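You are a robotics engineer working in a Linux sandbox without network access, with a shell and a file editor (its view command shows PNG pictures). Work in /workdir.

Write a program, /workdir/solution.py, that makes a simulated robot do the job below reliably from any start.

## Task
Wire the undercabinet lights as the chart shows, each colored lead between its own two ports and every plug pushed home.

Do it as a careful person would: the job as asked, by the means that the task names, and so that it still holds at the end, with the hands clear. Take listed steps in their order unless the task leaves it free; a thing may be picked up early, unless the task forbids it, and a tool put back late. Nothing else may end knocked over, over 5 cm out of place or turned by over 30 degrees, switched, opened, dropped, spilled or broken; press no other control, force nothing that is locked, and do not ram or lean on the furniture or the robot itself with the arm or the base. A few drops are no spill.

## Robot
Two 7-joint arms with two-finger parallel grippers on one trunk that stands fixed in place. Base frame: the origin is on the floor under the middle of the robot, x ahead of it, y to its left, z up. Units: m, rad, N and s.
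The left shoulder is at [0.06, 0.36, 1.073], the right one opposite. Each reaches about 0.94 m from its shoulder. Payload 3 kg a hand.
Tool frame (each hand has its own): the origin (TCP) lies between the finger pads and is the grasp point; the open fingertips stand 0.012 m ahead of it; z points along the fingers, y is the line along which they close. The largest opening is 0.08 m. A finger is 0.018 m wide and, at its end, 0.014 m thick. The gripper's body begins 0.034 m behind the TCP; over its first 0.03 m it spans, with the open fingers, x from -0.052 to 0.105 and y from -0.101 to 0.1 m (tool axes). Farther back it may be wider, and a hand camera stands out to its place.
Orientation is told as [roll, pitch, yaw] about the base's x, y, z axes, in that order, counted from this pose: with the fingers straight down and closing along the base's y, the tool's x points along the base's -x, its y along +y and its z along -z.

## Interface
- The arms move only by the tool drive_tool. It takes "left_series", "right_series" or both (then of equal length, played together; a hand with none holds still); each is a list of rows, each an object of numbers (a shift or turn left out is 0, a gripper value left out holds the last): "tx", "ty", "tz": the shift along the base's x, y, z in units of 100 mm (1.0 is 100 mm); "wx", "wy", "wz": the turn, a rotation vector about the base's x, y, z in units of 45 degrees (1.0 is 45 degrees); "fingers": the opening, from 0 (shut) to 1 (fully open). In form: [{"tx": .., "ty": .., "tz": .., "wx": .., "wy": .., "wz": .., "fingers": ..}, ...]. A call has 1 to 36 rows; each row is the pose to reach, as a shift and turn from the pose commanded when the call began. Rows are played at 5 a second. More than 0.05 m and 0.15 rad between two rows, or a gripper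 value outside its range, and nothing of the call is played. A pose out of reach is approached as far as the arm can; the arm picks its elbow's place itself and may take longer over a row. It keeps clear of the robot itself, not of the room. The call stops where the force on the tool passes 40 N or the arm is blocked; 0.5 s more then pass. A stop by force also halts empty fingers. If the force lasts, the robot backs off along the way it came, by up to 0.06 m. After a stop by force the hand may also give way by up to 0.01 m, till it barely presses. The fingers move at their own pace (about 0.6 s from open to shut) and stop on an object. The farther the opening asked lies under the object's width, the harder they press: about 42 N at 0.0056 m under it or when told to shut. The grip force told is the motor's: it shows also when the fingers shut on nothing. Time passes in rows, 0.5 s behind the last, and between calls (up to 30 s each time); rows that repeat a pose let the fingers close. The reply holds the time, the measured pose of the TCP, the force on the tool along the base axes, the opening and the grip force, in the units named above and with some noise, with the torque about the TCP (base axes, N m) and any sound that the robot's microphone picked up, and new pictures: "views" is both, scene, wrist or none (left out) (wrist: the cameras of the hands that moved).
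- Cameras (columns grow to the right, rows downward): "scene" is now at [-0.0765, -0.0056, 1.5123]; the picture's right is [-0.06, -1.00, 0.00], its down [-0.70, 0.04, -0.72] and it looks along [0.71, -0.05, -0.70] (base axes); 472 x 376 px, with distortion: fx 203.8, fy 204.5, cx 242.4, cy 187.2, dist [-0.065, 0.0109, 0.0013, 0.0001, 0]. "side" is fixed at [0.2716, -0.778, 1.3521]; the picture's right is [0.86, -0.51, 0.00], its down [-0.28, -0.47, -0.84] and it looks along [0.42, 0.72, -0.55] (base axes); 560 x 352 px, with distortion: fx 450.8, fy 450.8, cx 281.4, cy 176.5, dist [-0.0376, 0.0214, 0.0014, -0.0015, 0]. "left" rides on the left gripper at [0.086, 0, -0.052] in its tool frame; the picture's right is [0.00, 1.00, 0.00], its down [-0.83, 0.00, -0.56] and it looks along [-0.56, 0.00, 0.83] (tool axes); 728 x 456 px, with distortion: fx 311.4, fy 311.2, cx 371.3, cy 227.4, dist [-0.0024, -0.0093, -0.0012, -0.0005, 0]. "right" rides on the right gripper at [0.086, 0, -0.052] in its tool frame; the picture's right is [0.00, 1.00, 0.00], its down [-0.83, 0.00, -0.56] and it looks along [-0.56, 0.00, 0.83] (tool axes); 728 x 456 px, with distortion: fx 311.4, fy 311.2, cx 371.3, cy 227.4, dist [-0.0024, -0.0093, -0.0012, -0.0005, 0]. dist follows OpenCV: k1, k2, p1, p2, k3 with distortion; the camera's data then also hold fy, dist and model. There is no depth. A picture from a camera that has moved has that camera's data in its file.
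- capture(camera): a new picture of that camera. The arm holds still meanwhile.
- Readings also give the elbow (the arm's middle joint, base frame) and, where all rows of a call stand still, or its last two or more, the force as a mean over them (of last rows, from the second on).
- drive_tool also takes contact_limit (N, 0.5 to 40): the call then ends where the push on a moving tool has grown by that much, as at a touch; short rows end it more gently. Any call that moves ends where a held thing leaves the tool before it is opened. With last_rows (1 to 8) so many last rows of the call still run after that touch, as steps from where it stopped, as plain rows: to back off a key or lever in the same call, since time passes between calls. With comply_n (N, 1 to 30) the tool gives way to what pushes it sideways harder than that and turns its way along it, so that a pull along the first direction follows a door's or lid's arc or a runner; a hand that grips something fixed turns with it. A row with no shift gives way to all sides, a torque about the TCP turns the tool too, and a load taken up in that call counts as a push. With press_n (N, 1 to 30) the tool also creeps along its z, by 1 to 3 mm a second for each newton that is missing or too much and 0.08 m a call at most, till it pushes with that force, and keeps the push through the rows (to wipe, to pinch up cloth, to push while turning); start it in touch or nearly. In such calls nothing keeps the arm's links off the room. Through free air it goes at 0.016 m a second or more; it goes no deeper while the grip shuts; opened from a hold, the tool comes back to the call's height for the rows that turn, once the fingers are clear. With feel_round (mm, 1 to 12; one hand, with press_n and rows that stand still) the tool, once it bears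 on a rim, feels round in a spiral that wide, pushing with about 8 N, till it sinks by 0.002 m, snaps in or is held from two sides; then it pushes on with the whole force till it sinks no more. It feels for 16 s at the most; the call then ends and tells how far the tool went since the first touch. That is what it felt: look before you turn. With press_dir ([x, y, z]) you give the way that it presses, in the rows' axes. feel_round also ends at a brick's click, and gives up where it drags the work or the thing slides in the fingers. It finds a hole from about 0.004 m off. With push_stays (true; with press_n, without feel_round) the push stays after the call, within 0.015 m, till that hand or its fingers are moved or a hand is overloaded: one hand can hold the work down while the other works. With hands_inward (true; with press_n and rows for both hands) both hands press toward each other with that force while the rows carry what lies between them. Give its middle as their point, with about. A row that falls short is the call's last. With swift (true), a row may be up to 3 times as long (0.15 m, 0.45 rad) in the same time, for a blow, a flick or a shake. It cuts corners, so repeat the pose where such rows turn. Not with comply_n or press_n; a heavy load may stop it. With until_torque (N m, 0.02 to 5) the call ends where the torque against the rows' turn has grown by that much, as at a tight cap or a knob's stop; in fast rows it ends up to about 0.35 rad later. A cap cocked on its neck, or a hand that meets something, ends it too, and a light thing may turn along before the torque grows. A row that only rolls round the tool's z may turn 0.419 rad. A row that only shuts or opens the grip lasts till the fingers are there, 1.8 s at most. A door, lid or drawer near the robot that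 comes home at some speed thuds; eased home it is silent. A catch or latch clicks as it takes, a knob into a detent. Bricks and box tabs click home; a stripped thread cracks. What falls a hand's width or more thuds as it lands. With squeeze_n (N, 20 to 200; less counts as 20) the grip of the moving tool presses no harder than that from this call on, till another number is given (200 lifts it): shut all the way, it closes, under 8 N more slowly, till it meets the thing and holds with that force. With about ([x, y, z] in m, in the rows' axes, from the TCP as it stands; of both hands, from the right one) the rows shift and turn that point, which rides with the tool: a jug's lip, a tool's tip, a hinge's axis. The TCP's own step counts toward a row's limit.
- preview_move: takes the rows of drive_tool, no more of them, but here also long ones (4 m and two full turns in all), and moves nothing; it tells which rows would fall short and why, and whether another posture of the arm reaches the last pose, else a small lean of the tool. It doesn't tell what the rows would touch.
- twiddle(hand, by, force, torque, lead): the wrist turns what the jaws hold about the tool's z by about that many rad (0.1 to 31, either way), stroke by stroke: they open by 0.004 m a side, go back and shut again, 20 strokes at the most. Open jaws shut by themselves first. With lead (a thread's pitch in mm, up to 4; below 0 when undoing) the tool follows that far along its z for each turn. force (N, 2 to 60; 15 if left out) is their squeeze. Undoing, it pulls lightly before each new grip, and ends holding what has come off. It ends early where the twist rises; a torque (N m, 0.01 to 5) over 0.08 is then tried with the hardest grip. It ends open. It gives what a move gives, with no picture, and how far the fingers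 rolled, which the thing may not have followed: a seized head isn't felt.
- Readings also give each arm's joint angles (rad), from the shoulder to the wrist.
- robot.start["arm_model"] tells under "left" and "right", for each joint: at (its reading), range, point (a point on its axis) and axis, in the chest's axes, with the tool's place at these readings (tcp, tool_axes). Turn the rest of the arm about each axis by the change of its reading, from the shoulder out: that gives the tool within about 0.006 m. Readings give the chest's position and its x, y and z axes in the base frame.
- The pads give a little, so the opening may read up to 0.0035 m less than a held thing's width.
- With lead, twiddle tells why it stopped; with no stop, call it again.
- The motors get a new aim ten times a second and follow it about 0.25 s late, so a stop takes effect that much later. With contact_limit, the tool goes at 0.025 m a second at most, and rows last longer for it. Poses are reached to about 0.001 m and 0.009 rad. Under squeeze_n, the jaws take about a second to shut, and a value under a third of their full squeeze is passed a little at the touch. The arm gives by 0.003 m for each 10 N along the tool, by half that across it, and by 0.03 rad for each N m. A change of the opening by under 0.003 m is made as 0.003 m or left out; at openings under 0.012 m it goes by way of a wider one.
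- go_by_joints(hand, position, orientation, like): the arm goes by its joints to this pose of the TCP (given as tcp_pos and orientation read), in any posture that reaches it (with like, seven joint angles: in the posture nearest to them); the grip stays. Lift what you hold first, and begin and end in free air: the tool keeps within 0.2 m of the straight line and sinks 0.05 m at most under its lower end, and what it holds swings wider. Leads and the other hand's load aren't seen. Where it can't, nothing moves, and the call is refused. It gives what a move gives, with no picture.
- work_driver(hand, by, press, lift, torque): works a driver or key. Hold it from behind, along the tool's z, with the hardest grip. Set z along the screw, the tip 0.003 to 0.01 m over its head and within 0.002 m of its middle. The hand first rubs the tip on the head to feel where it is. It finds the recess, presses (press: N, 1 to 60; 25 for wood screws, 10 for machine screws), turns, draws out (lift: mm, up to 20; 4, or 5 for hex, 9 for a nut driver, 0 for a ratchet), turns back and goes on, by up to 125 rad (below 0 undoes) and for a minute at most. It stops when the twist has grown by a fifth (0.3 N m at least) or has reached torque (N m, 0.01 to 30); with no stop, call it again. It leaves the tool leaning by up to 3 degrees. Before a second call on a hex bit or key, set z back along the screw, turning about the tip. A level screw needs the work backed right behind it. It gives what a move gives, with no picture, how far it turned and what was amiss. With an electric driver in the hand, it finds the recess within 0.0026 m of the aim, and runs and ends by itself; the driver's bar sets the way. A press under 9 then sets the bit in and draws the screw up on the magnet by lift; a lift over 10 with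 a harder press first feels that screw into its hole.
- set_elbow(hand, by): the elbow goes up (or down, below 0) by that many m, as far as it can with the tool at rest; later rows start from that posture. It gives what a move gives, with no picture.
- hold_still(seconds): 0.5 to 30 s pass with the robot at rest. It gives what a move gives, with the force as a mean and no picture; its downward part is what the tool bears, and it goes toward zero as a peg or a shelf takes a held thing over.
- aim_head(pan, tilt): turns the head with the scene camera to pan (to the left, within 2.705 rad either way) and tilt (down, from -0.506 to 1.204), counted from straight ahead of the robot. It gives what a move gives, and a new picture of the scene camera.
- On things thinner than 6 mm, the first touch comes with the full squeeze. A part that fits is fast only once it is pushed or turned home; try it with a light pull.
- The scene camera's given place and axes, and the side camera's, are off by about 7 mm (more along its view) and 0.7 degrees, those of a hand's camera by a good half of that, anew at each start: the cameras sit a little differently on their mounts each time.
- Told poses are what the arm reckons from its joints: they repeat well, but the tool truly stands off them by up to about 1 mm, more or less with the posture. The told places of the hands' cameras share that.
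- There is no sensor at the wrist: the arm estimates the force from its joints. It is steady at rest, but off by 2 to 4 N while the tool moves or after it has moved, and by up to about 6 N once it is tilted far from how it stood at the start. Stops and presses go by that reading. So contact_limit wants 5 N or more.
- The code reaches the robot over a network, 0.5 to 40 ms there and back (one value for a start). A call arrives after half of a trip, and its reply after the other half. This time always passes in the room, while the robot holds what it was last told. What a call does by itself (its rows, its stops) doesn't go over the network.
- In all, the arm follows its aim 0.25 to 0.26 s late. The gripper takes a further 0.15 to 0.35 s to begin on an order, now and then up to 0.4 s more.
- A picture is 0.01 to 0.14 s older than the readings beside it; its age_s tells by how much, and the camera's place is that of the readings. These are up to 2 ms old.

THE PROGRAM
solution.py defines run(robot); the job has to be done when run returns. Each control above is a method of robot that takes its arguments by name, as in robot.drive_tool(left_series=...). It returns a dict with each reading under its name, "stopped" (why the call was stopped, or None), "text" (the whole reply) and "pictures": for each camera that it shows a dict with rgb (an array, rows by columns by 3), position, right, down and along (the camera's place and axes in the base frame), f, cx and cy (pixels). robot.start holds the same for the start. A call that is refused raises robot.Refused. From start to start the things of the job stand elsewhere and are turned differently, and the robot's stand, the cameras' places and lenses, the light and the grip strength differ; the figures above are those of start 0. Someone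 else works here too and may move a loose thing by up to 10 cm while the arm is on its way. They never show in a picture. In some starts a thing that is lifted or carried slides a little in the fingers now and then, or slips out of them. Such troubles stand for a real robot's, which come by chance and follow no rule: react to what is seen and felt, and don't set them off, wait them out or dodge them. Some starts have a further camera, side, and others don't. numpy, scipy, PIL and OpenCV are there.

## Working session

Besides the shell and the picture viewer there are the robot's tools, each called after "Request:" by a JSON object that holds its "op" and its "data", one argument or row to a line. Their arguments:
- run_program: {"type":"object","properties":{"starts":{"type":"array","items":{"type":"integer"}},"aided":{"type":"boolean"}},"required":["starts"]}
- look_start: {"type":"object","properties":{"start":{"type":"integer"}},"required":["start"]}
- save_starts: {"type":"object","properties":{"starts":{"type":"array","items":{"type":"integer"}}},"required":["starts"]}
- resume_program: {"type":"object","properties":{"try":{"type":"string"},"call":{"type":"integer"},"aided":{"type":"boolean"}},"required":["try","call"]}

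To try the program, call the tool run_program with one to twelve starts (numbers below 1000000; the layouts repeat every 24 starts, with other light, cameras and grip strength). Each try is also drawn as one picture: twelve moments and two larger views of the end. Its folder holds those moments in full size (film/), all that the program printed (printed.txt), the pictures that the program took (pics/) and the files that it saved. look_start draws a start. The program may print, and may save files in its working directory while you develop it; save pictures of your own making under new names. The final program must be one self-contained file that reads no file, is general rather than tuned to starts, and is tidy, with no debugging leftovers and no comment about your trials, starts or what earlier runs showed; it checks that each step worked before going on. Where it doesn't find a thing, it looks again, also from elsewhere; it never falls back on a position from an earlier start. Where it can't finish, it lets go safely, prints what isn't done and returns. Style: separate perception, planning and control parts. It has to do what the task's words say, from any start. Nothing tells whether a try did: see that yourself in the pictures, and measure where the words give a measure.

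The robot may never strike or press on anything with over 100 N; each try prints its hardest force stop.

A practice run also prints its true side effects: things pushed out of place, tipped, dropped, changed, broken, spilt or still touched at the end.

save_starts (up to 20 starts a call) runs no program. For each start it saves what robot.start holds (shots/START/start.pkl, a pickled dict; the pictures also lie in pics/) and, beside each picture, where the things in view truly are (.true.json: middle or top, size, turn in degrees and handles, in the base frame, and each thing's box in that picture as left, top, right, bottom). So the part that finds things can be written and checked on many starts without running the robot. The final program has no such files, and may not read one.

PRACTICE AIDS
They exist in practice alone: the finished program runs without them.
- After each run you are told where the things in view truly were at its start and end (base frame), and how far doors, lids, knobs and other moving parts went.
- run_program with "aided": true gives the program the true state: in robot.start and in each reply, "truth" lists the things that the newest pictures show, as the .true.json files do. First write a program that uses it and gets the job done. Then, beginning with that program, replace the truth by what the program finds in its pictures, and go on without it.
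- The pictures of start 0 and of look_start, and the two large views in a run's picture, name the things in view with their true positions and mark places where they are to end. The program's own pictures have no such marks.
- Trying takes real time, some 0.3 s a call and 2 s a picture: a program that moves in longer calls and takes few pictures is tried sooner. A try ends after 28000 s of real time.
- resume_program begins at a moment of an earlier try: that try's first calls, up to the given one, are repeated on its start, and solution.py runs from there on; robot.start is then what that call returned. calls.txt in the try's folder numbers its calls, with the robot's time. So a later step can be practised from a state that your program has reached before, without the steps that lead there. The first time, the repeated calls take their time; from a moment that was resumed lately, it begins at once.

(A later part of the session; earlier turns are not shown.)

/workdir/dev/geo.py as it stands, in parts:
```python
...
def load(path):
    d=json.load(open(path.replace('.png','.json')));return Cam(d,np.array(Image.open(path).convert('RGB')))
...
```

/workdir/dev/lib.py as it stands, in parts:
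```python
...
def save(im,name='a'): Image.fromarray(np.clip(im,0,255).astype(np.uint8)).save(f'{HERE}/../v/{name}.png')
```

View /workdir/v/a.png

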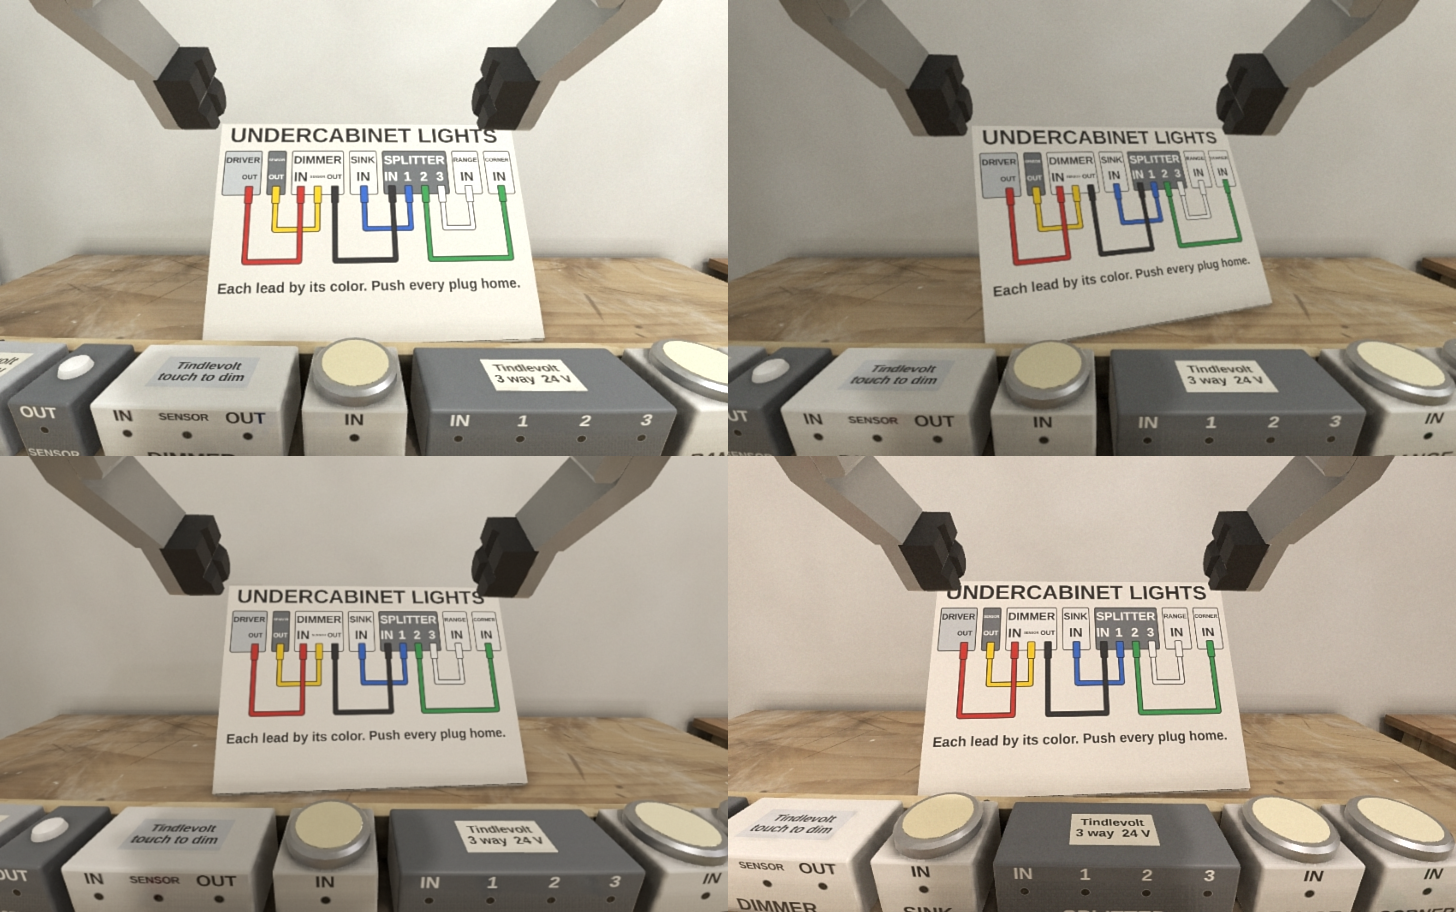

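```bash
cd /workdir && ls && ls dev dev/src runs && cat dev/src/00_head.py && cat dev/src/10_view.py && cat dev/lib.py
```

```text
dev
pics
runs
shots
solution.py
start0
v
dev:
cal007.pkl
explore_base.py
geo.py
kin.py
lib.py
mont.py
pr.sh
src
t1.py
t_cal.py

dev/src:
00_head.py
10_view.py

runs:
003_start0
004_start0
005_start0
006_start0
007_start1
007_start12
007_start13
007_start14
007_start4
007_start9
"""Wire the undercabinet lights as the chart shows.

The two hand cameras calibrate themselves, find the bench, the row of ports and the
chart, and then survey the leads before every move.  A planner picks the next plug so
that wired leads cover loose plugs as little as possible; a plug that cannot be taken
where it lies is first moved to a free place.

Unless a name says otherwise, places are given in the bench frame: x into the ports
(zero at the devices' fronts), y to the left along the row, z up from the bench top.
"""
import itertools
from dataclasses import dataclass, field, replace
from functools import cached_property

import cv2
import numpy as np
from scipy import ndimage
from scipy.optimize import least_squares
from scipy.spatial.transform import Rotation

# --------------------------------------------------------------------------------------
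# Sizes of the parts (m) and plain geometry
# --------------------------------------------------------------------------------------

COLOURS = ("red", "yellow", "green", "blue", "black", "white")
SIDES = ("left", "right")

PLUG_HALF = 0.007  # half the width of a plug's square body
PLUG_FRONT = 0.0145  # this and the next three: along the plug's axis, from its middle
PLUG_REAR = -0.0115
PIN_TIP = 0.024
SLEEVE_END = -0.024
CORD_RADIUS = 0.0023
HOLE_RADIUS = 0.0032
DEVICE_TOP = 0.074

UP = np.array([0.0, 0.0, 1.0])
FINGERS_DOWN = np.diag([-1.0, 1.0, -1.0])


class Trouble(Exception):
    """Something that the job needs could not be found or done."""


def unit(v):
    v = np.asarray(v, float)
    return v / np.maximum(np.linalg.norm(v, axis=-1, keepdims=True), 1e-12)


def wrap(angle):
    return (angle + np.pi) % (2 * np.pi) - np.pi


def frame(heading=0.0, rise=0.0, roll=0.0):
    """Axes whose x has this heading, rises by this angle and is rolled about itself."""
    angles = np.stack(np.broadcast_arrays(heading, np.negative(rise), roll), -1)
    return Rotation.from_euler("ZYX", angles).as_matrix()


def tool_axes(heading=0.0, tilt=0.0, roll=0.0):
    """Tool axes with the fingers down, leaning by tilt toward the heading."""
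    return frame(heading, 0.0, roll) @ frame(0.0, tilt) @ FINGERS_DOWN


def turn_between(start, end):
    return Rotation.from_matrix(end @ start.T).as_rotvec()


def resample(points, count):
    """Evenly spaced points along a polyline."""
    run = np.r_[0.0, np.cumsum(np.linalg.norm(np.diff(points, axis=0), axis=1))]
    at = np.linspace(0.0, run[-1], count)
    return np.stack([np.interp(at, run, column) for column in points.T], 1)


def path_length(points):
    return np.linalg.norm(np.diff(points, axis=-2), axis=-1).sum(-1)


def ramp(value, zero_at, one_at):
    return np.clip((value - zero_at) / (one_at - zero_at), 0.0, 1.0)


@dataclass(frozen=True, eq=False)
class Pose:
    """A place and a set of axes (columns)."""

    p: np.ndarray
    axes: np.ndarray

    def __matmul__(self, other):
        return Pose(self.apply(other.p), self.axes @ other.axes)

    def apply(self, points):
        return np.asarray(points) @ self.axes.T + self.p

    def inverse(self):
        return Pose(-self.p @ self.axes, self.axes.T)

    def shifted(self, shift):
        return Pose(self.p + shift, self.axes)

    @property
    def heading(self):
        return np.arctan2(self.axes[1, 0], self.axes[0, 0])


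SAME_PLACE = Pose(np.zeros(3), np.eye(3))


# --------------------------------------------------------------------------------------
# Perception: pictures and the cameras' mounts
# --------------------------------------------------------------------------------------


def sample(image, pixels):
    """Bilinear samples of an image at pixel places of any shape; zero outside it."""
    flat = np.asarray(pixels, np.float32).reshape(-1, 2)
    padded = np.zeros((-(-len(flat) // 1024) * 1024, 2), np.float32)
    padded[:len(flat)] = flat
    values = cv2.remap(image, padded.reshape(-1, 1024, 2), None, cv2.INTER_LINEAR)
    tail = image.shape[2:]
    return values.reshape((-1,) + tail)[:len(flat)].reshape(pixels.shape[:-1] + tail)


def told_camera_pose(picture):
    u, _, vt = np.linalg.svd(np.array([picture[k] for k in ("right", "down", "along")]).T)
    return Pose(np.array(picture["position"], float), u @ vt)


class View:
    """An undistorted picture of a hand camera, with the camera's pose."""

    CAMERA_IN_TOOL = Pose(np.array([0.086, 0.0, -0.052]),
                          np.array([[0.0, -0.828, -0.561], [1.0, 0.0, 0.0], [0.0, -0.561, 0.828]]))

    def __init__(self, picture, opening, mount=SAME_PLACE, base=SAME_PLACE):
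        self.matrix = np.array([[picture["f"], 0.0, picture["cx"]],
                                [0.0, picture.get("fy", picture["f"]), picture["cy"]],
                                [0.0, 0.0, 1.0]])
        self.rgb = cv2.undistort(np.ascontiguousarray(picture["rgb"]), self.matrix,
                                 np.array(picture.get("dist", np.zeros(5)), float))
        self.told = told_camera_pose(picture)
        self.opening = opening
        self.place(mount, base)

    def place(self, mount, base=SAME_PLACE):
        """Apply the mount's correction; base is the robot's base in the working frame."""
        self.mount = mount
        self.pose = base @ self.told @ mount
        for name in ("clear", "chances"):
            self.__dict__.pop(name, None)

    def project(self, points, pose=None):
        pose = pose or self.pose
        local = (np.asarray(points) - pose.p) @ pose.axes
        depth = np.maximum(local[..., 2:], 1e-4)
        return local[..., :2] / depth * self.matrix.diagonal()[:2] + self.matrix[:2, 2]

    def local_rays(self, pixels):
        flat = (np.asarray(pixels, float) - self.matrix[:2, 2]) / self.matrix.diagonal()[:2]
        return unit(np.concatenate([flat, np.ones(flat.shape[:-1] + (1,))], -1))

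    def rays(self, pixels):
        return self.local_rays(pixels) @ self.pose.axes.T

    def pixels_per_metre(self, point):
        return self.matrix[0, 0] / max((point - self.pose.p) @ self.pose.axes[:, 2], 1e-3)

    def flatten(self, image, origin, step_right, step_down, size):
        """The image as it lies on a plane; size is (columns, rows)."""
        grid = np.stack([step_right, step_down, np.asarray(origin) - self.pose.p], 1)
        return cv2.warpPerspective(image, self.matrix @ self.pose.axes.T @ grid, size,
                                   flags=cv2.INTER_LINEAR | cv2.WARP_INVERSE_MAP)

    @cached_property
    def clear(self):
        """One where the picture is not hidden by the hand's own fingers."""
        mask = np.zeros(self.rgb.shape[:2], np.float32)
        mask[3:-3, 3:-3] = 1.0
        camera = self.CAMERA_IN_TOOL @ self.mount
        inner = self.opening / 2 - 0.001
        for sign, (low, high) in itertools.product((-1, 1), ((0, 1), (1, 2))):
            levels = ((0.0135, 0.0, 0.017), (-0.007, 0.0, 0.017), (-0.036, 0.009, 0.034))
            corners = [(x, sign * (inner + y), z) for z, *ys in (levels[low], levels[high])
                       for y in ys for x in (-0.011, 0.011)]
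            outline = cv2.convexHull(self.project(corners, camera).round().astype(np.int32))
            cv2.fillConvexPoly(mask, outline, 0.0)
        return mask

    @cached_property
    def chances(self):
        """For each lead colour, how much each pixel looks like it."""
        return colour_chances(self)


class FeatureMatches:
    """Features that pairs of views of one camera have in common."""

    def __init__(self, views):
        self.views = views
        sift = cv2.SIFT_create(1500, contrastThreshold=0.012, enable_precise_upscale=True)
        found = []
        for view in views:
            mask = cv2.erode(view.clear, np.ones((25, 25))).astype(np.uint8)
            points, codes = sift.detectAndCompute(cv2.cvtColor(view.rgb, cv2.COLOR_RGB2GRAY), mask)
            found.append((view.local_rays(np.reshape([k.pt for k in points], (-1, 2))), codes))
        rows = []
        for i, j in itertools.combinations(range(len(views)), 2):
            if min(len(found[i][0]), len(found[j][0])) < 2:
                continue
            for best, second in cv2.BFMatcher().knnMatch(found[i][1], found[j][1], k=2):
                if best.distance < 0.75 * second.distance:
                    rows.append(np.r_[i, j, found[i][0][best.queryIdx], found[j][0][best.trainIdx]])
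        if len(rows) < 150:
            raise Trouble("too few features to calibrate a hand camera")
        rows = np.array(rows)
        self.first, self.second = rows[:, 0].astype(int), rows[:, 1].astype(int)
        self.first_rays, self.second_rays = rows[:, 2:5], rows[:, 5:8]

    def meet(self, mount):
        """Where each pair of rays meets, by how many pixels they miss, and which are usable."""
        poses = [view.told @ mount for view in self.views]
        axes, places = np.array([q.axes for q in poses]), np.array([q.p for q in poses])
        a = np.einsum("nij,nj->ni", axes[self.first], self.first_rays)
        b = np.einsum("nij,nj->ni", axes[self.second], self.second_rays)
        baseline = places[self.second] - places[self.first]
        normal = np.cross(a, b)
        square = (normal ** 2).sum(1) + 1e-12
        s = (np.cross(baseline, b) * normal).sum(1) / square
        t = (np.cross(baseline, a) * normal).sum(1) / square
        gap = (baseline * normal).sum(1) / np.sqrt(square)
        miss = gap / (np.hypot(s, t) + 1e-9) * self.views[0].matrix[0, 0]
        usable = (np.minimum(s, t) > 0.05) & (np.maximum(s, t) < 0.7) & (square > 0.01)
        return places[self.first] + a * s[:, None], miss, usable


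def calibrate_mount(views):
    """The camera's offset from its told pose, and the points it saw (base frame)."""
    matches = FeatureMatches(views)

    def mount(x):
        return Pose(x[3:], Rotation.from_rotvec(x[:3]).as_matrix())

    x = np.zeros(6)
    spread = np.repeat([0.02, 0.01], 3)
    for tolerance in (24.0, 9.0, 3.0, 1.8):
        _, miss, usable = matches.meet(mount(x))
        keep = usable & (abs(miss) < tolerance)
        x = least_squares(lambda x: np.r_[matches.meet(mount(x))[1][keep], x / spread], x,
                          loss="soft_l1", f_scale=tolerance / 6, x_scale=spread).x
    points, miss, usable = matches.meet(mount(x))
    keep = usable & (abs(miss) < 1.2)
    if keep.sum() < max(100, 0.4 * usable.sum()):
        raise Trouble("the views of a hand camera do not agree")
    return mount(x), points[keep]


import glob,json,pickle,os,sys,time
from PIL import Image
HERE=os.path.dirname(os.path.abspath(__file__))
for _f in sorted(glob.glob(HERE+'/src/*.py')): exec(compile(open(_f).read(),_f,'exec'))
def picture(path):
    d=json.load(open(path.replace('.png','.json')));d['rgb']=np.array(Image.open(path).convert('RGB'));return d
def truth(s):
    T={}
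    for f in glob.glob(f'{HERE}/../shots/{s%24}/pics/*.true.json'):
        for t in json.load(open(f))['things']:
            if 'plug' in t['name']: T[(t['name'].split()[0],tuple(t['centre']))]=t
    return [(k[0],np.array(k[1]),np.radians(t['yaw']+90),t['tilt']) for k,t in T.items()]
def save(im,name='a'): Image.fromarray(np.clip(im,0,255).astype(np.uint8)).save(f'{HERE}/../v/{name}.png')
```

```bash
cd /workdir && cat dev/explore_base.py && cat dev/t1.py && cat dev/kin.py && cat dev/mont.py
```

```text
import numpy as np, pickle, json
from scipy.spatial.transform import Rotation as Rot
R0=np.diag([-1.,1,-1])
def rpy2R(o): return Rot.from_euler('xyz',o).as_matrix()@R0
def R2rpy(R): return Rot.from_matrix(R@R0.T).as_euler('xyz')
def tool(tilt=0,yaw=0,flip=False,roll=0):
    R=Rot.from_euler('z',yaw,degrees=True).as_matrix()@Rot.from_euler('x',roll,degrees=True).as_matrix()@Rot.from_euler('y',-tilt,degrees=True).as_matrix()@R0
    if flip: R=R@np.diag([-1.,-1,1])
    return R
class Arm:
    def __init__(s,robot,name):
        s.r=robot;s.n=name;s.sync(robot.start)
    def sync(s,rep):
        s.p=np.array(rep[s.n+'_tcp_pos']);s.R=rpy2R(rep[s.n+'_orientation']);s.rep=rep
    def move(s,p=None,R=None,f=None,step=0.04,astep=0.13,hold=0,quiet=False,**kw):
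        p=s.p if p is None else np.array(p,float);R=s.R if R is None else R
        d=p-s.p;w=Rot.from_matrix(R@s.R.T).as_rotvec()
        n=max(1,int(np.ceil(max(np.linalg.norm(d)/step,np.linalg.norm(w)/astep))))
        rows=[]
        for i in list(range(1,n+1))+[n]*hold:
            a=d*i/n/0.1;b=w*i/n/(np.pi/4)
            row=dict(tx=a[0],ty=a[1],tz=a[2],wx=b[0],wy=b[1],wz=b[2])
            row={k:float(v) for k,v in row.items()}
            if f is not None: row['fingers']=float(f)/0.08
            rows.append(row)
        rep=s.r.drive_tool(**{s.n+'_series':rows},**kw)
        s.p=p;s.R=R;s.rep=rep
        if not quiet: s.show(rep)
        if rep['stopped']: s.sync(rep)
        return rep
    def show(s,rep):
        n=s.n
        print(n,'t',rep['time_s'],'err',np.round((np.array(rep[n+'_tcp_pos'])-s.p)*1000,1),'aerr',np.round(np.degrees(Rot.from_matrix(rpy2R(rep[n+'_orientation'])@s.R.T).as_rotvec()),1),'p',rep[n+'_tcp_pos'],'F',rep[n+'_wrist_force'],'w',rep[n+'_gripper_width'],rep[n+'_finger_force'],'q',rep[n+'_joint angles'],'stop',rep['stopped'])
LOG=[]
def snap(robot,cam,tag=''):
    rep=robot.capture(camera=cam);LOG.append((tag,cam,rep));return rep
def dump(): pickle.dump(LOG,open('log.pkl','wb'))
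def both(robot,goals,step=0.048,astep=0.145,f=None,**kw):
    D=[(A,np.array(p)-A.p,Rot.from_matrix(R@A.R.T).as_rotvec()) for A,p,R in goals]
    n=max(int(np.ceil(max(np.linalg.norm(d)/step,np.linalg.norm(w)/astep))) for A,d,w in D)
    ser={}
    for A,d,w in D:
        ser[A.n+'_series']=[dict(zip(('tx','ty','tz','wx','wy','wz'),map(float,np.r_[d*i/n/0.1,w*i/n/(np.pi/4)])),**({} if f is None else {'fingers':f/0.08})) for i in list(range(1,n+1))+[n]]
    rep=robot.drive_tool(**ser,**kw)
    for A,p,R in goals: A.p=np.array(p);A.R=R;A.rep=rep;A.show(rep)
    return rep
from lib import *
out={}
for s in (1,4,9,12,13,14):
    out[s]={}
    for side in SIDES:
        t=time.time()
        V=[View(picture(f),0.08) for f in sorted(glob.glob(f'../runs/007_start{s}/pics/*{side}.png'))]
        m,P=calibrate_mount(V)
        z=P[(P[:,0]>0.56)&(P[:,0]<0.78)&(abs(P[:,2]-0.74)<0.006),2]
        F=P[(abs(P[:,0]-0.80)<0.006)&(P[:,2]>0.745)&(P[:,2]<0.795)]
        print(s,side,len(P),np.round(m.p*1000,1),np.round(np.degrees(Rotation.from_matrix(m.axes).as_rotvec()),2),'z %.4f'%np.median(z),len(z),'x %.4f'%np.median(F[:,0]),len(F),'%.1fs'%(time.time()-t))
        out[s][side]=(m.p,m.axes,P)
pickle.dump(out,open('cal007.pkl','wb'))
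import numpy as np,pickle
from scipy.spatial.transform import Rotation as Rot
from scipy.optimize import least_squares
class Kin:
    def __init__(s,m,chest=(0,0,1.073)):
        s.q0=np.array(m['at']);s.rng=np.array(m['range']);s.pt=np.array(m['point'])+chest;s.ax=np.array(m['axis']);s.ax/=np.linalg.norm(s.ax,axis=1)[:,None]
        s.tcp=np.array(m['tcp'])+chest;s.R=np.array(m['tool_axes']).T
    def fk(s,q,pts=False):
        R=np.eye(3);t=np.zeros(3);P=[]
        for i in range(7):
            P.append(R@s.pt[i]+t)
            Ri=Rot.from_rotvec(s.ax[i]*(q[i]-s.q0[i])).as_matrix()
            t=t+R@(s.pt[i]-Ri@s.pt[i]);R=R@Ri
        return (R@s.tcp+t,R@s.R)+((P,) if pts else ())
    def ik(s,p,R,q):
        q=np.array(q)
        def f(x):
            a,b=s.fk(x);return np.r_[a-p,0.2*Rot.from_matrix(b@R.T).as_rotvec(),0.001*(x-q)]
        r=least_squares(f,np.clip(q,s.rng[:,0]+.011,s.rng[:,1]-.011),bounds=(s.rng[:,0]+.01,s.rng[:,1]-.01));return r.x,np.linalg.norm(r.fun[:6])
import sys
from PIL import Image
# usage: mont.py out cols scale files...
out,cols,sc=sys.argv[1],int(sys.argv[2]),float(sys.argv[3])
ims=[Image.open(f).convert('RGB') for f in sys.argv[4:]]
ims=[i.resize((int(i.size[0]*sc),int(i.size[1]*sc)),Image.LANCZOS) for i in ims]
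W=max(i.size[0] for i in ims);H=max(i.size[1] for i in ims)
M=Image.new('RGB',(W*cols,H*((len(ims)+cols-1)//cols)))
for k,i in enumerate(ims): M.paste(i,((k%cols)*W,(k//cols)*H))
M.save(out)
```

```bash
cd /workdir && ls runs/007_start1/pics | head -40; python3 dev/mont.py v/a.png 3 0.9 $(ls runs/007_start1/pics/*left.png | head -7) $(ls runs/007_start1/pics/*right.png | tail -2); python3 dev/mont.py v/b.png 2 1.0 runs/007_start{1,4,9,12,13,14}/pics/001_left.png
```

```text
000_left.json
000_left.png
000_right.json
000_right.png
000_scene.json
000_scene.png
000_side.json
000_side.png
001_left.json
001_left.png
001_right.json
001_right.png
002_left.json
002_left.png
002_right.json
002_right.png
003_left.json
003_left.png
003_right.json
003_right.png
005_left.json
005_left.png
005_right.json
005_right.png
006_left.json
006_left.png
006_right.json
006_right.png
007_left.json
007_left.png
007_right.json
007_right.png
```

View /workdir/v/a.png

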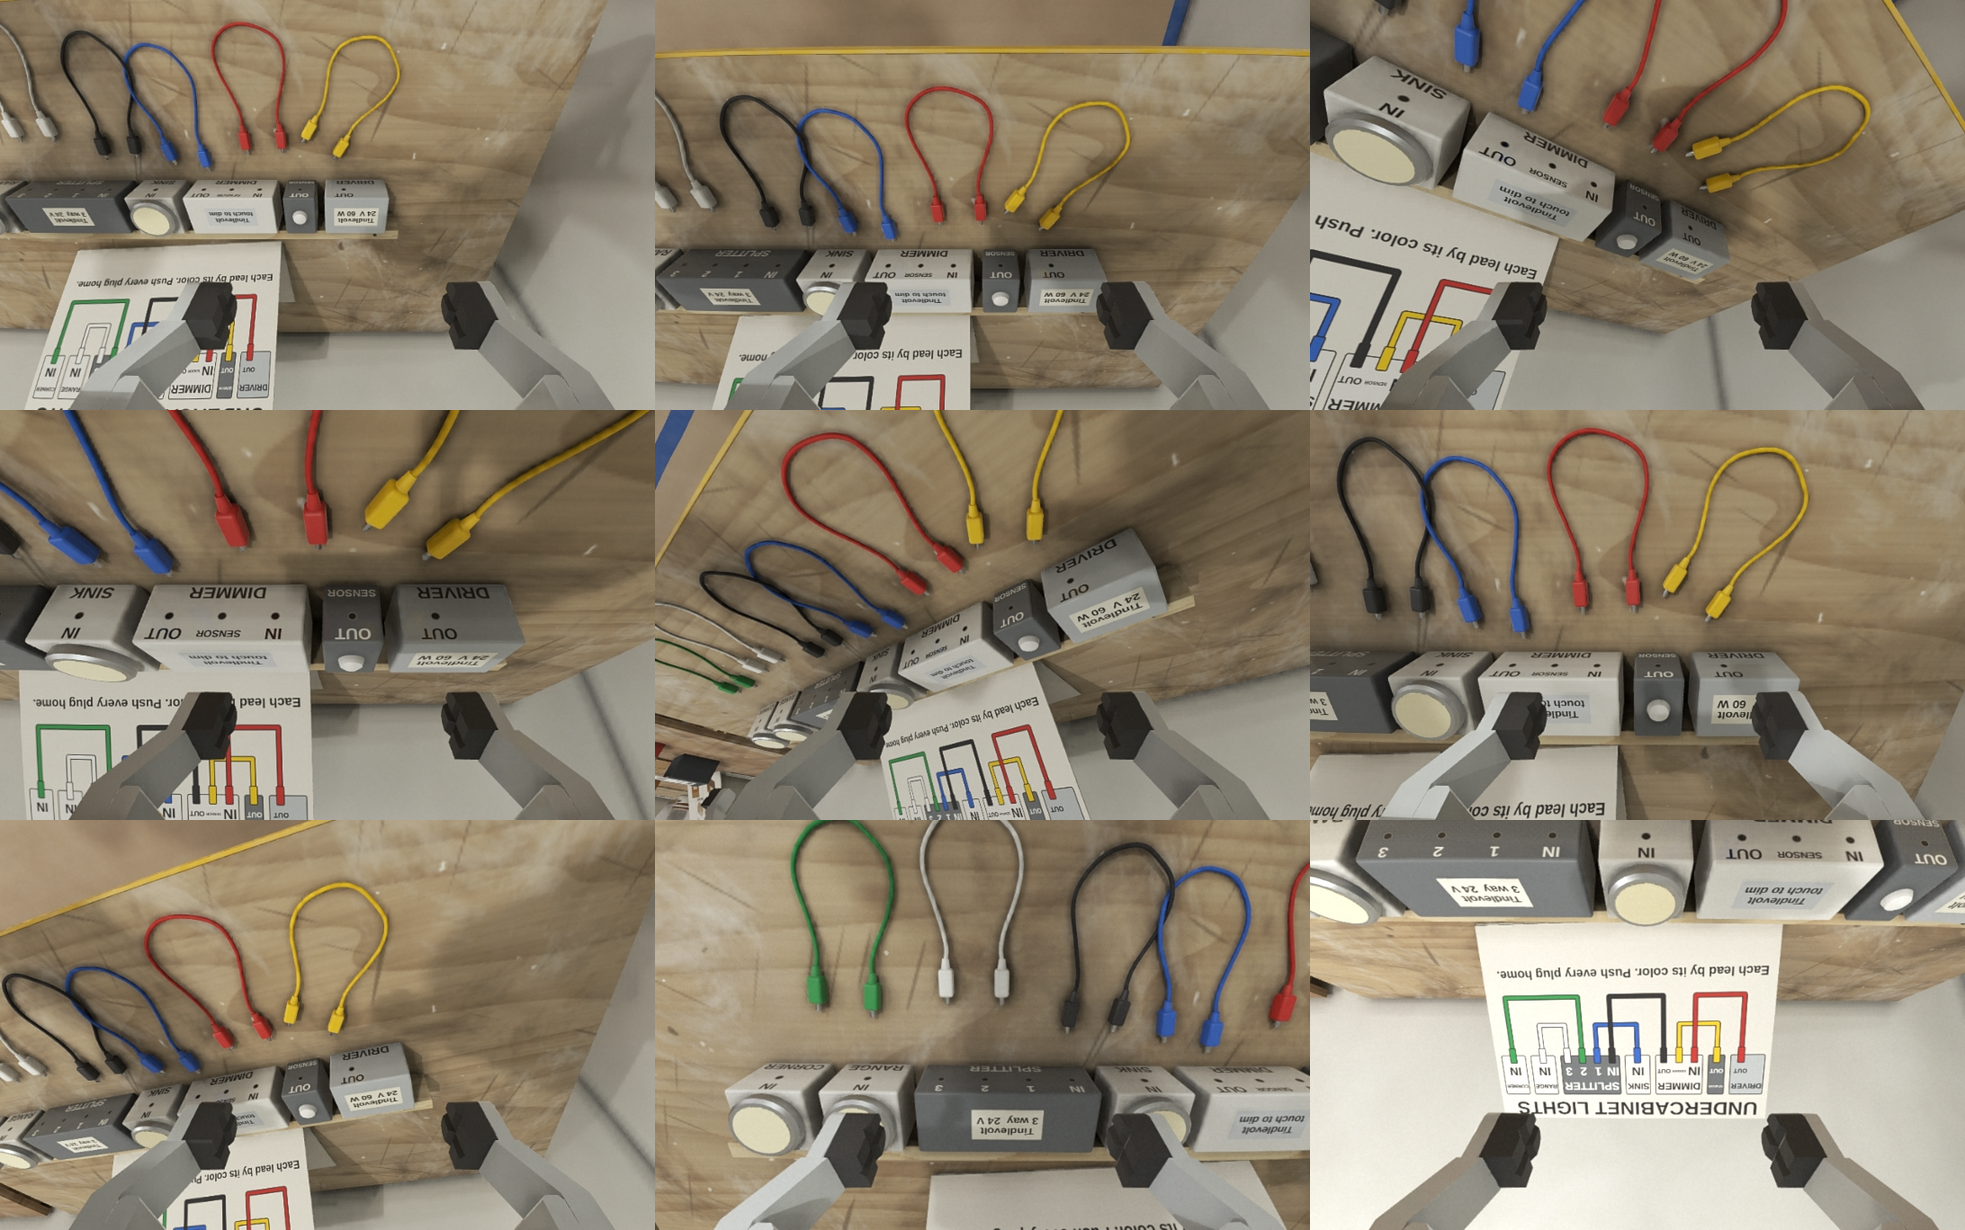

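View /workdir/v/b.png

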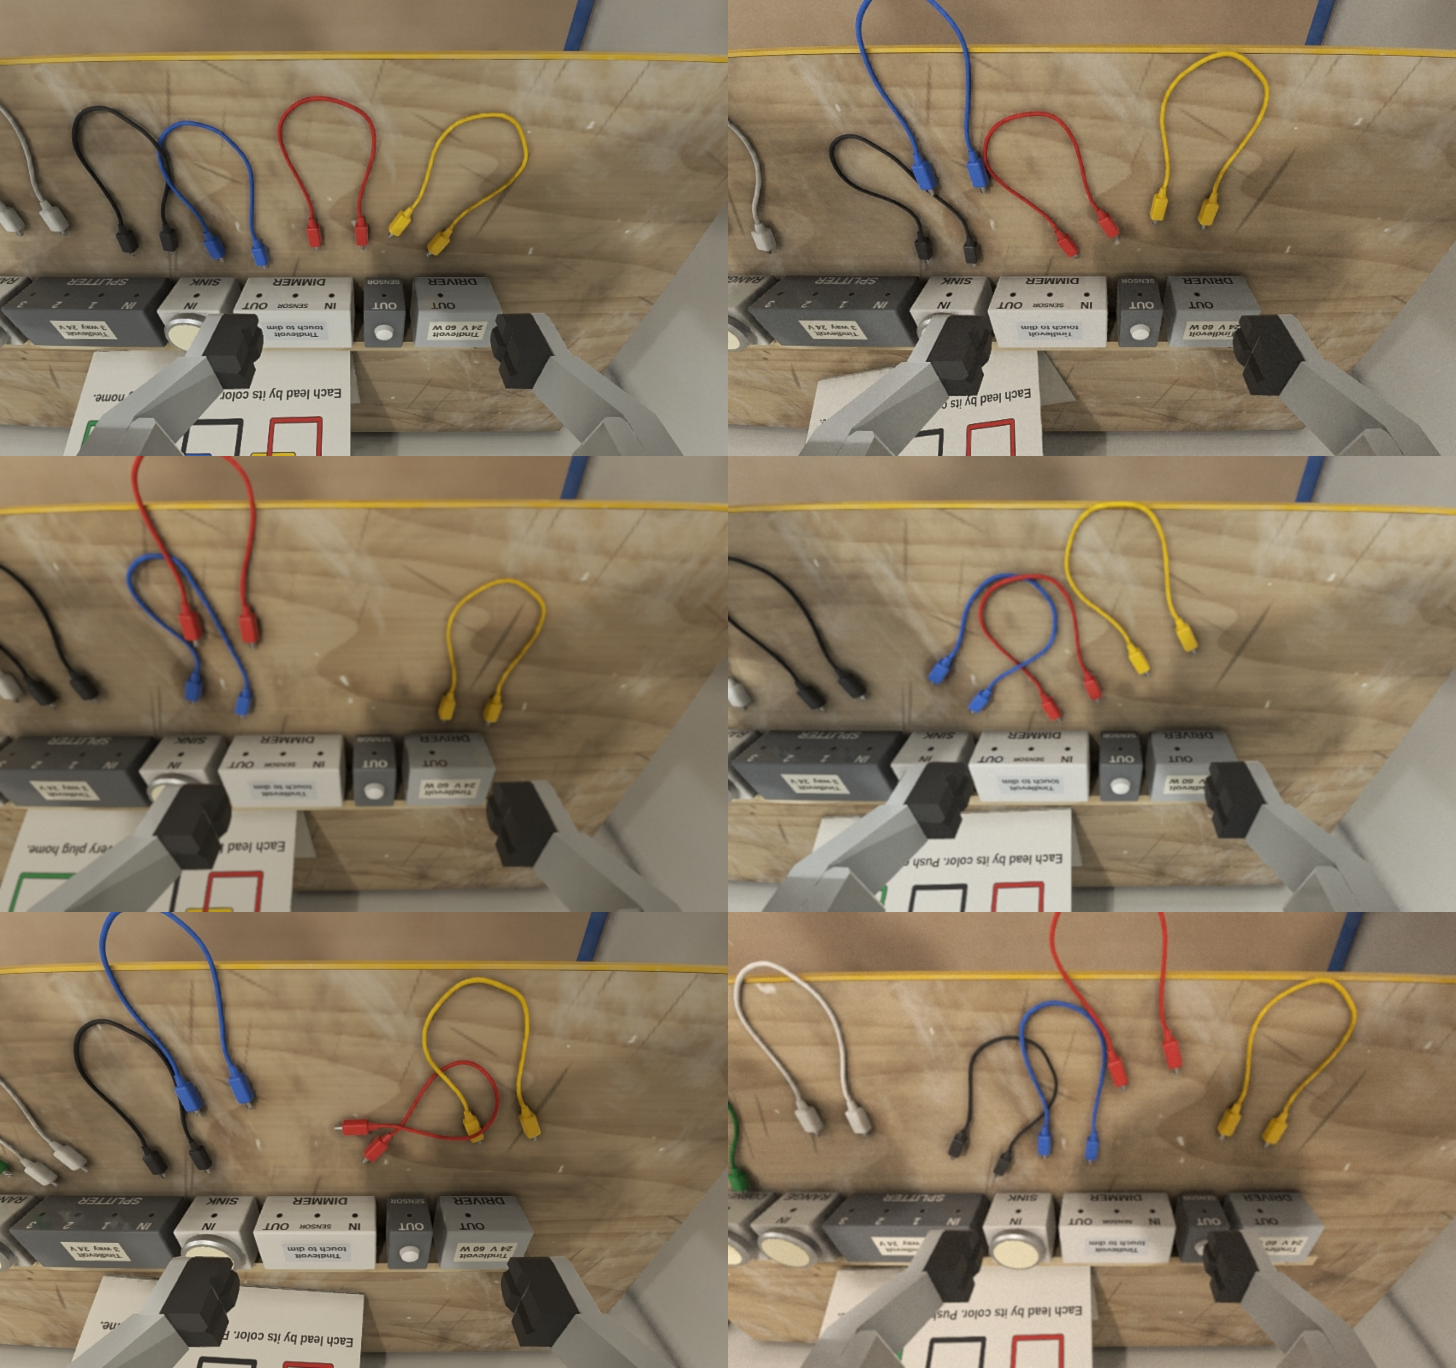

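```bash
cd /workdir && python3 - <<'E'
from PIL import Image
ims=[Image.open(f'runs/007_start{s}/pics/007_right.png').rotate(180) for s in (1,4,9,12,13,14)]
M=Image.new('RGB',(2*960,3*560))
for k,i in enumerate(ims): M.paste(i.crop((130,80,610,360)).resize((960,560),Image.BICUBIC),((k%2)*960,(k//2)*560))
M.save('v/a.png')
E
python3 - <<'E'
import json,glob
for s in range(24):
    for f in glob.glob(f'/workdir/shots/{s}/pics/000_scene.true.json'):
        t=json.load(open(f))['things']
        print(s,[(x['name'],x['centre'],x['yaw'],x.get('size')) for x in t if 'plug' not in x['name']][:3])
E
```

```text
Traceback (most recent call last):
  File "<stdin>", line 2, in <module>
FileNotFoundError: [Errno 2] No such file or directory: 'runs/007_start14/pics/007_right.png'
Traceback (most recent call last):
  File "<stdin>", line 5, in <module>
KeyError: 'yaw'
```

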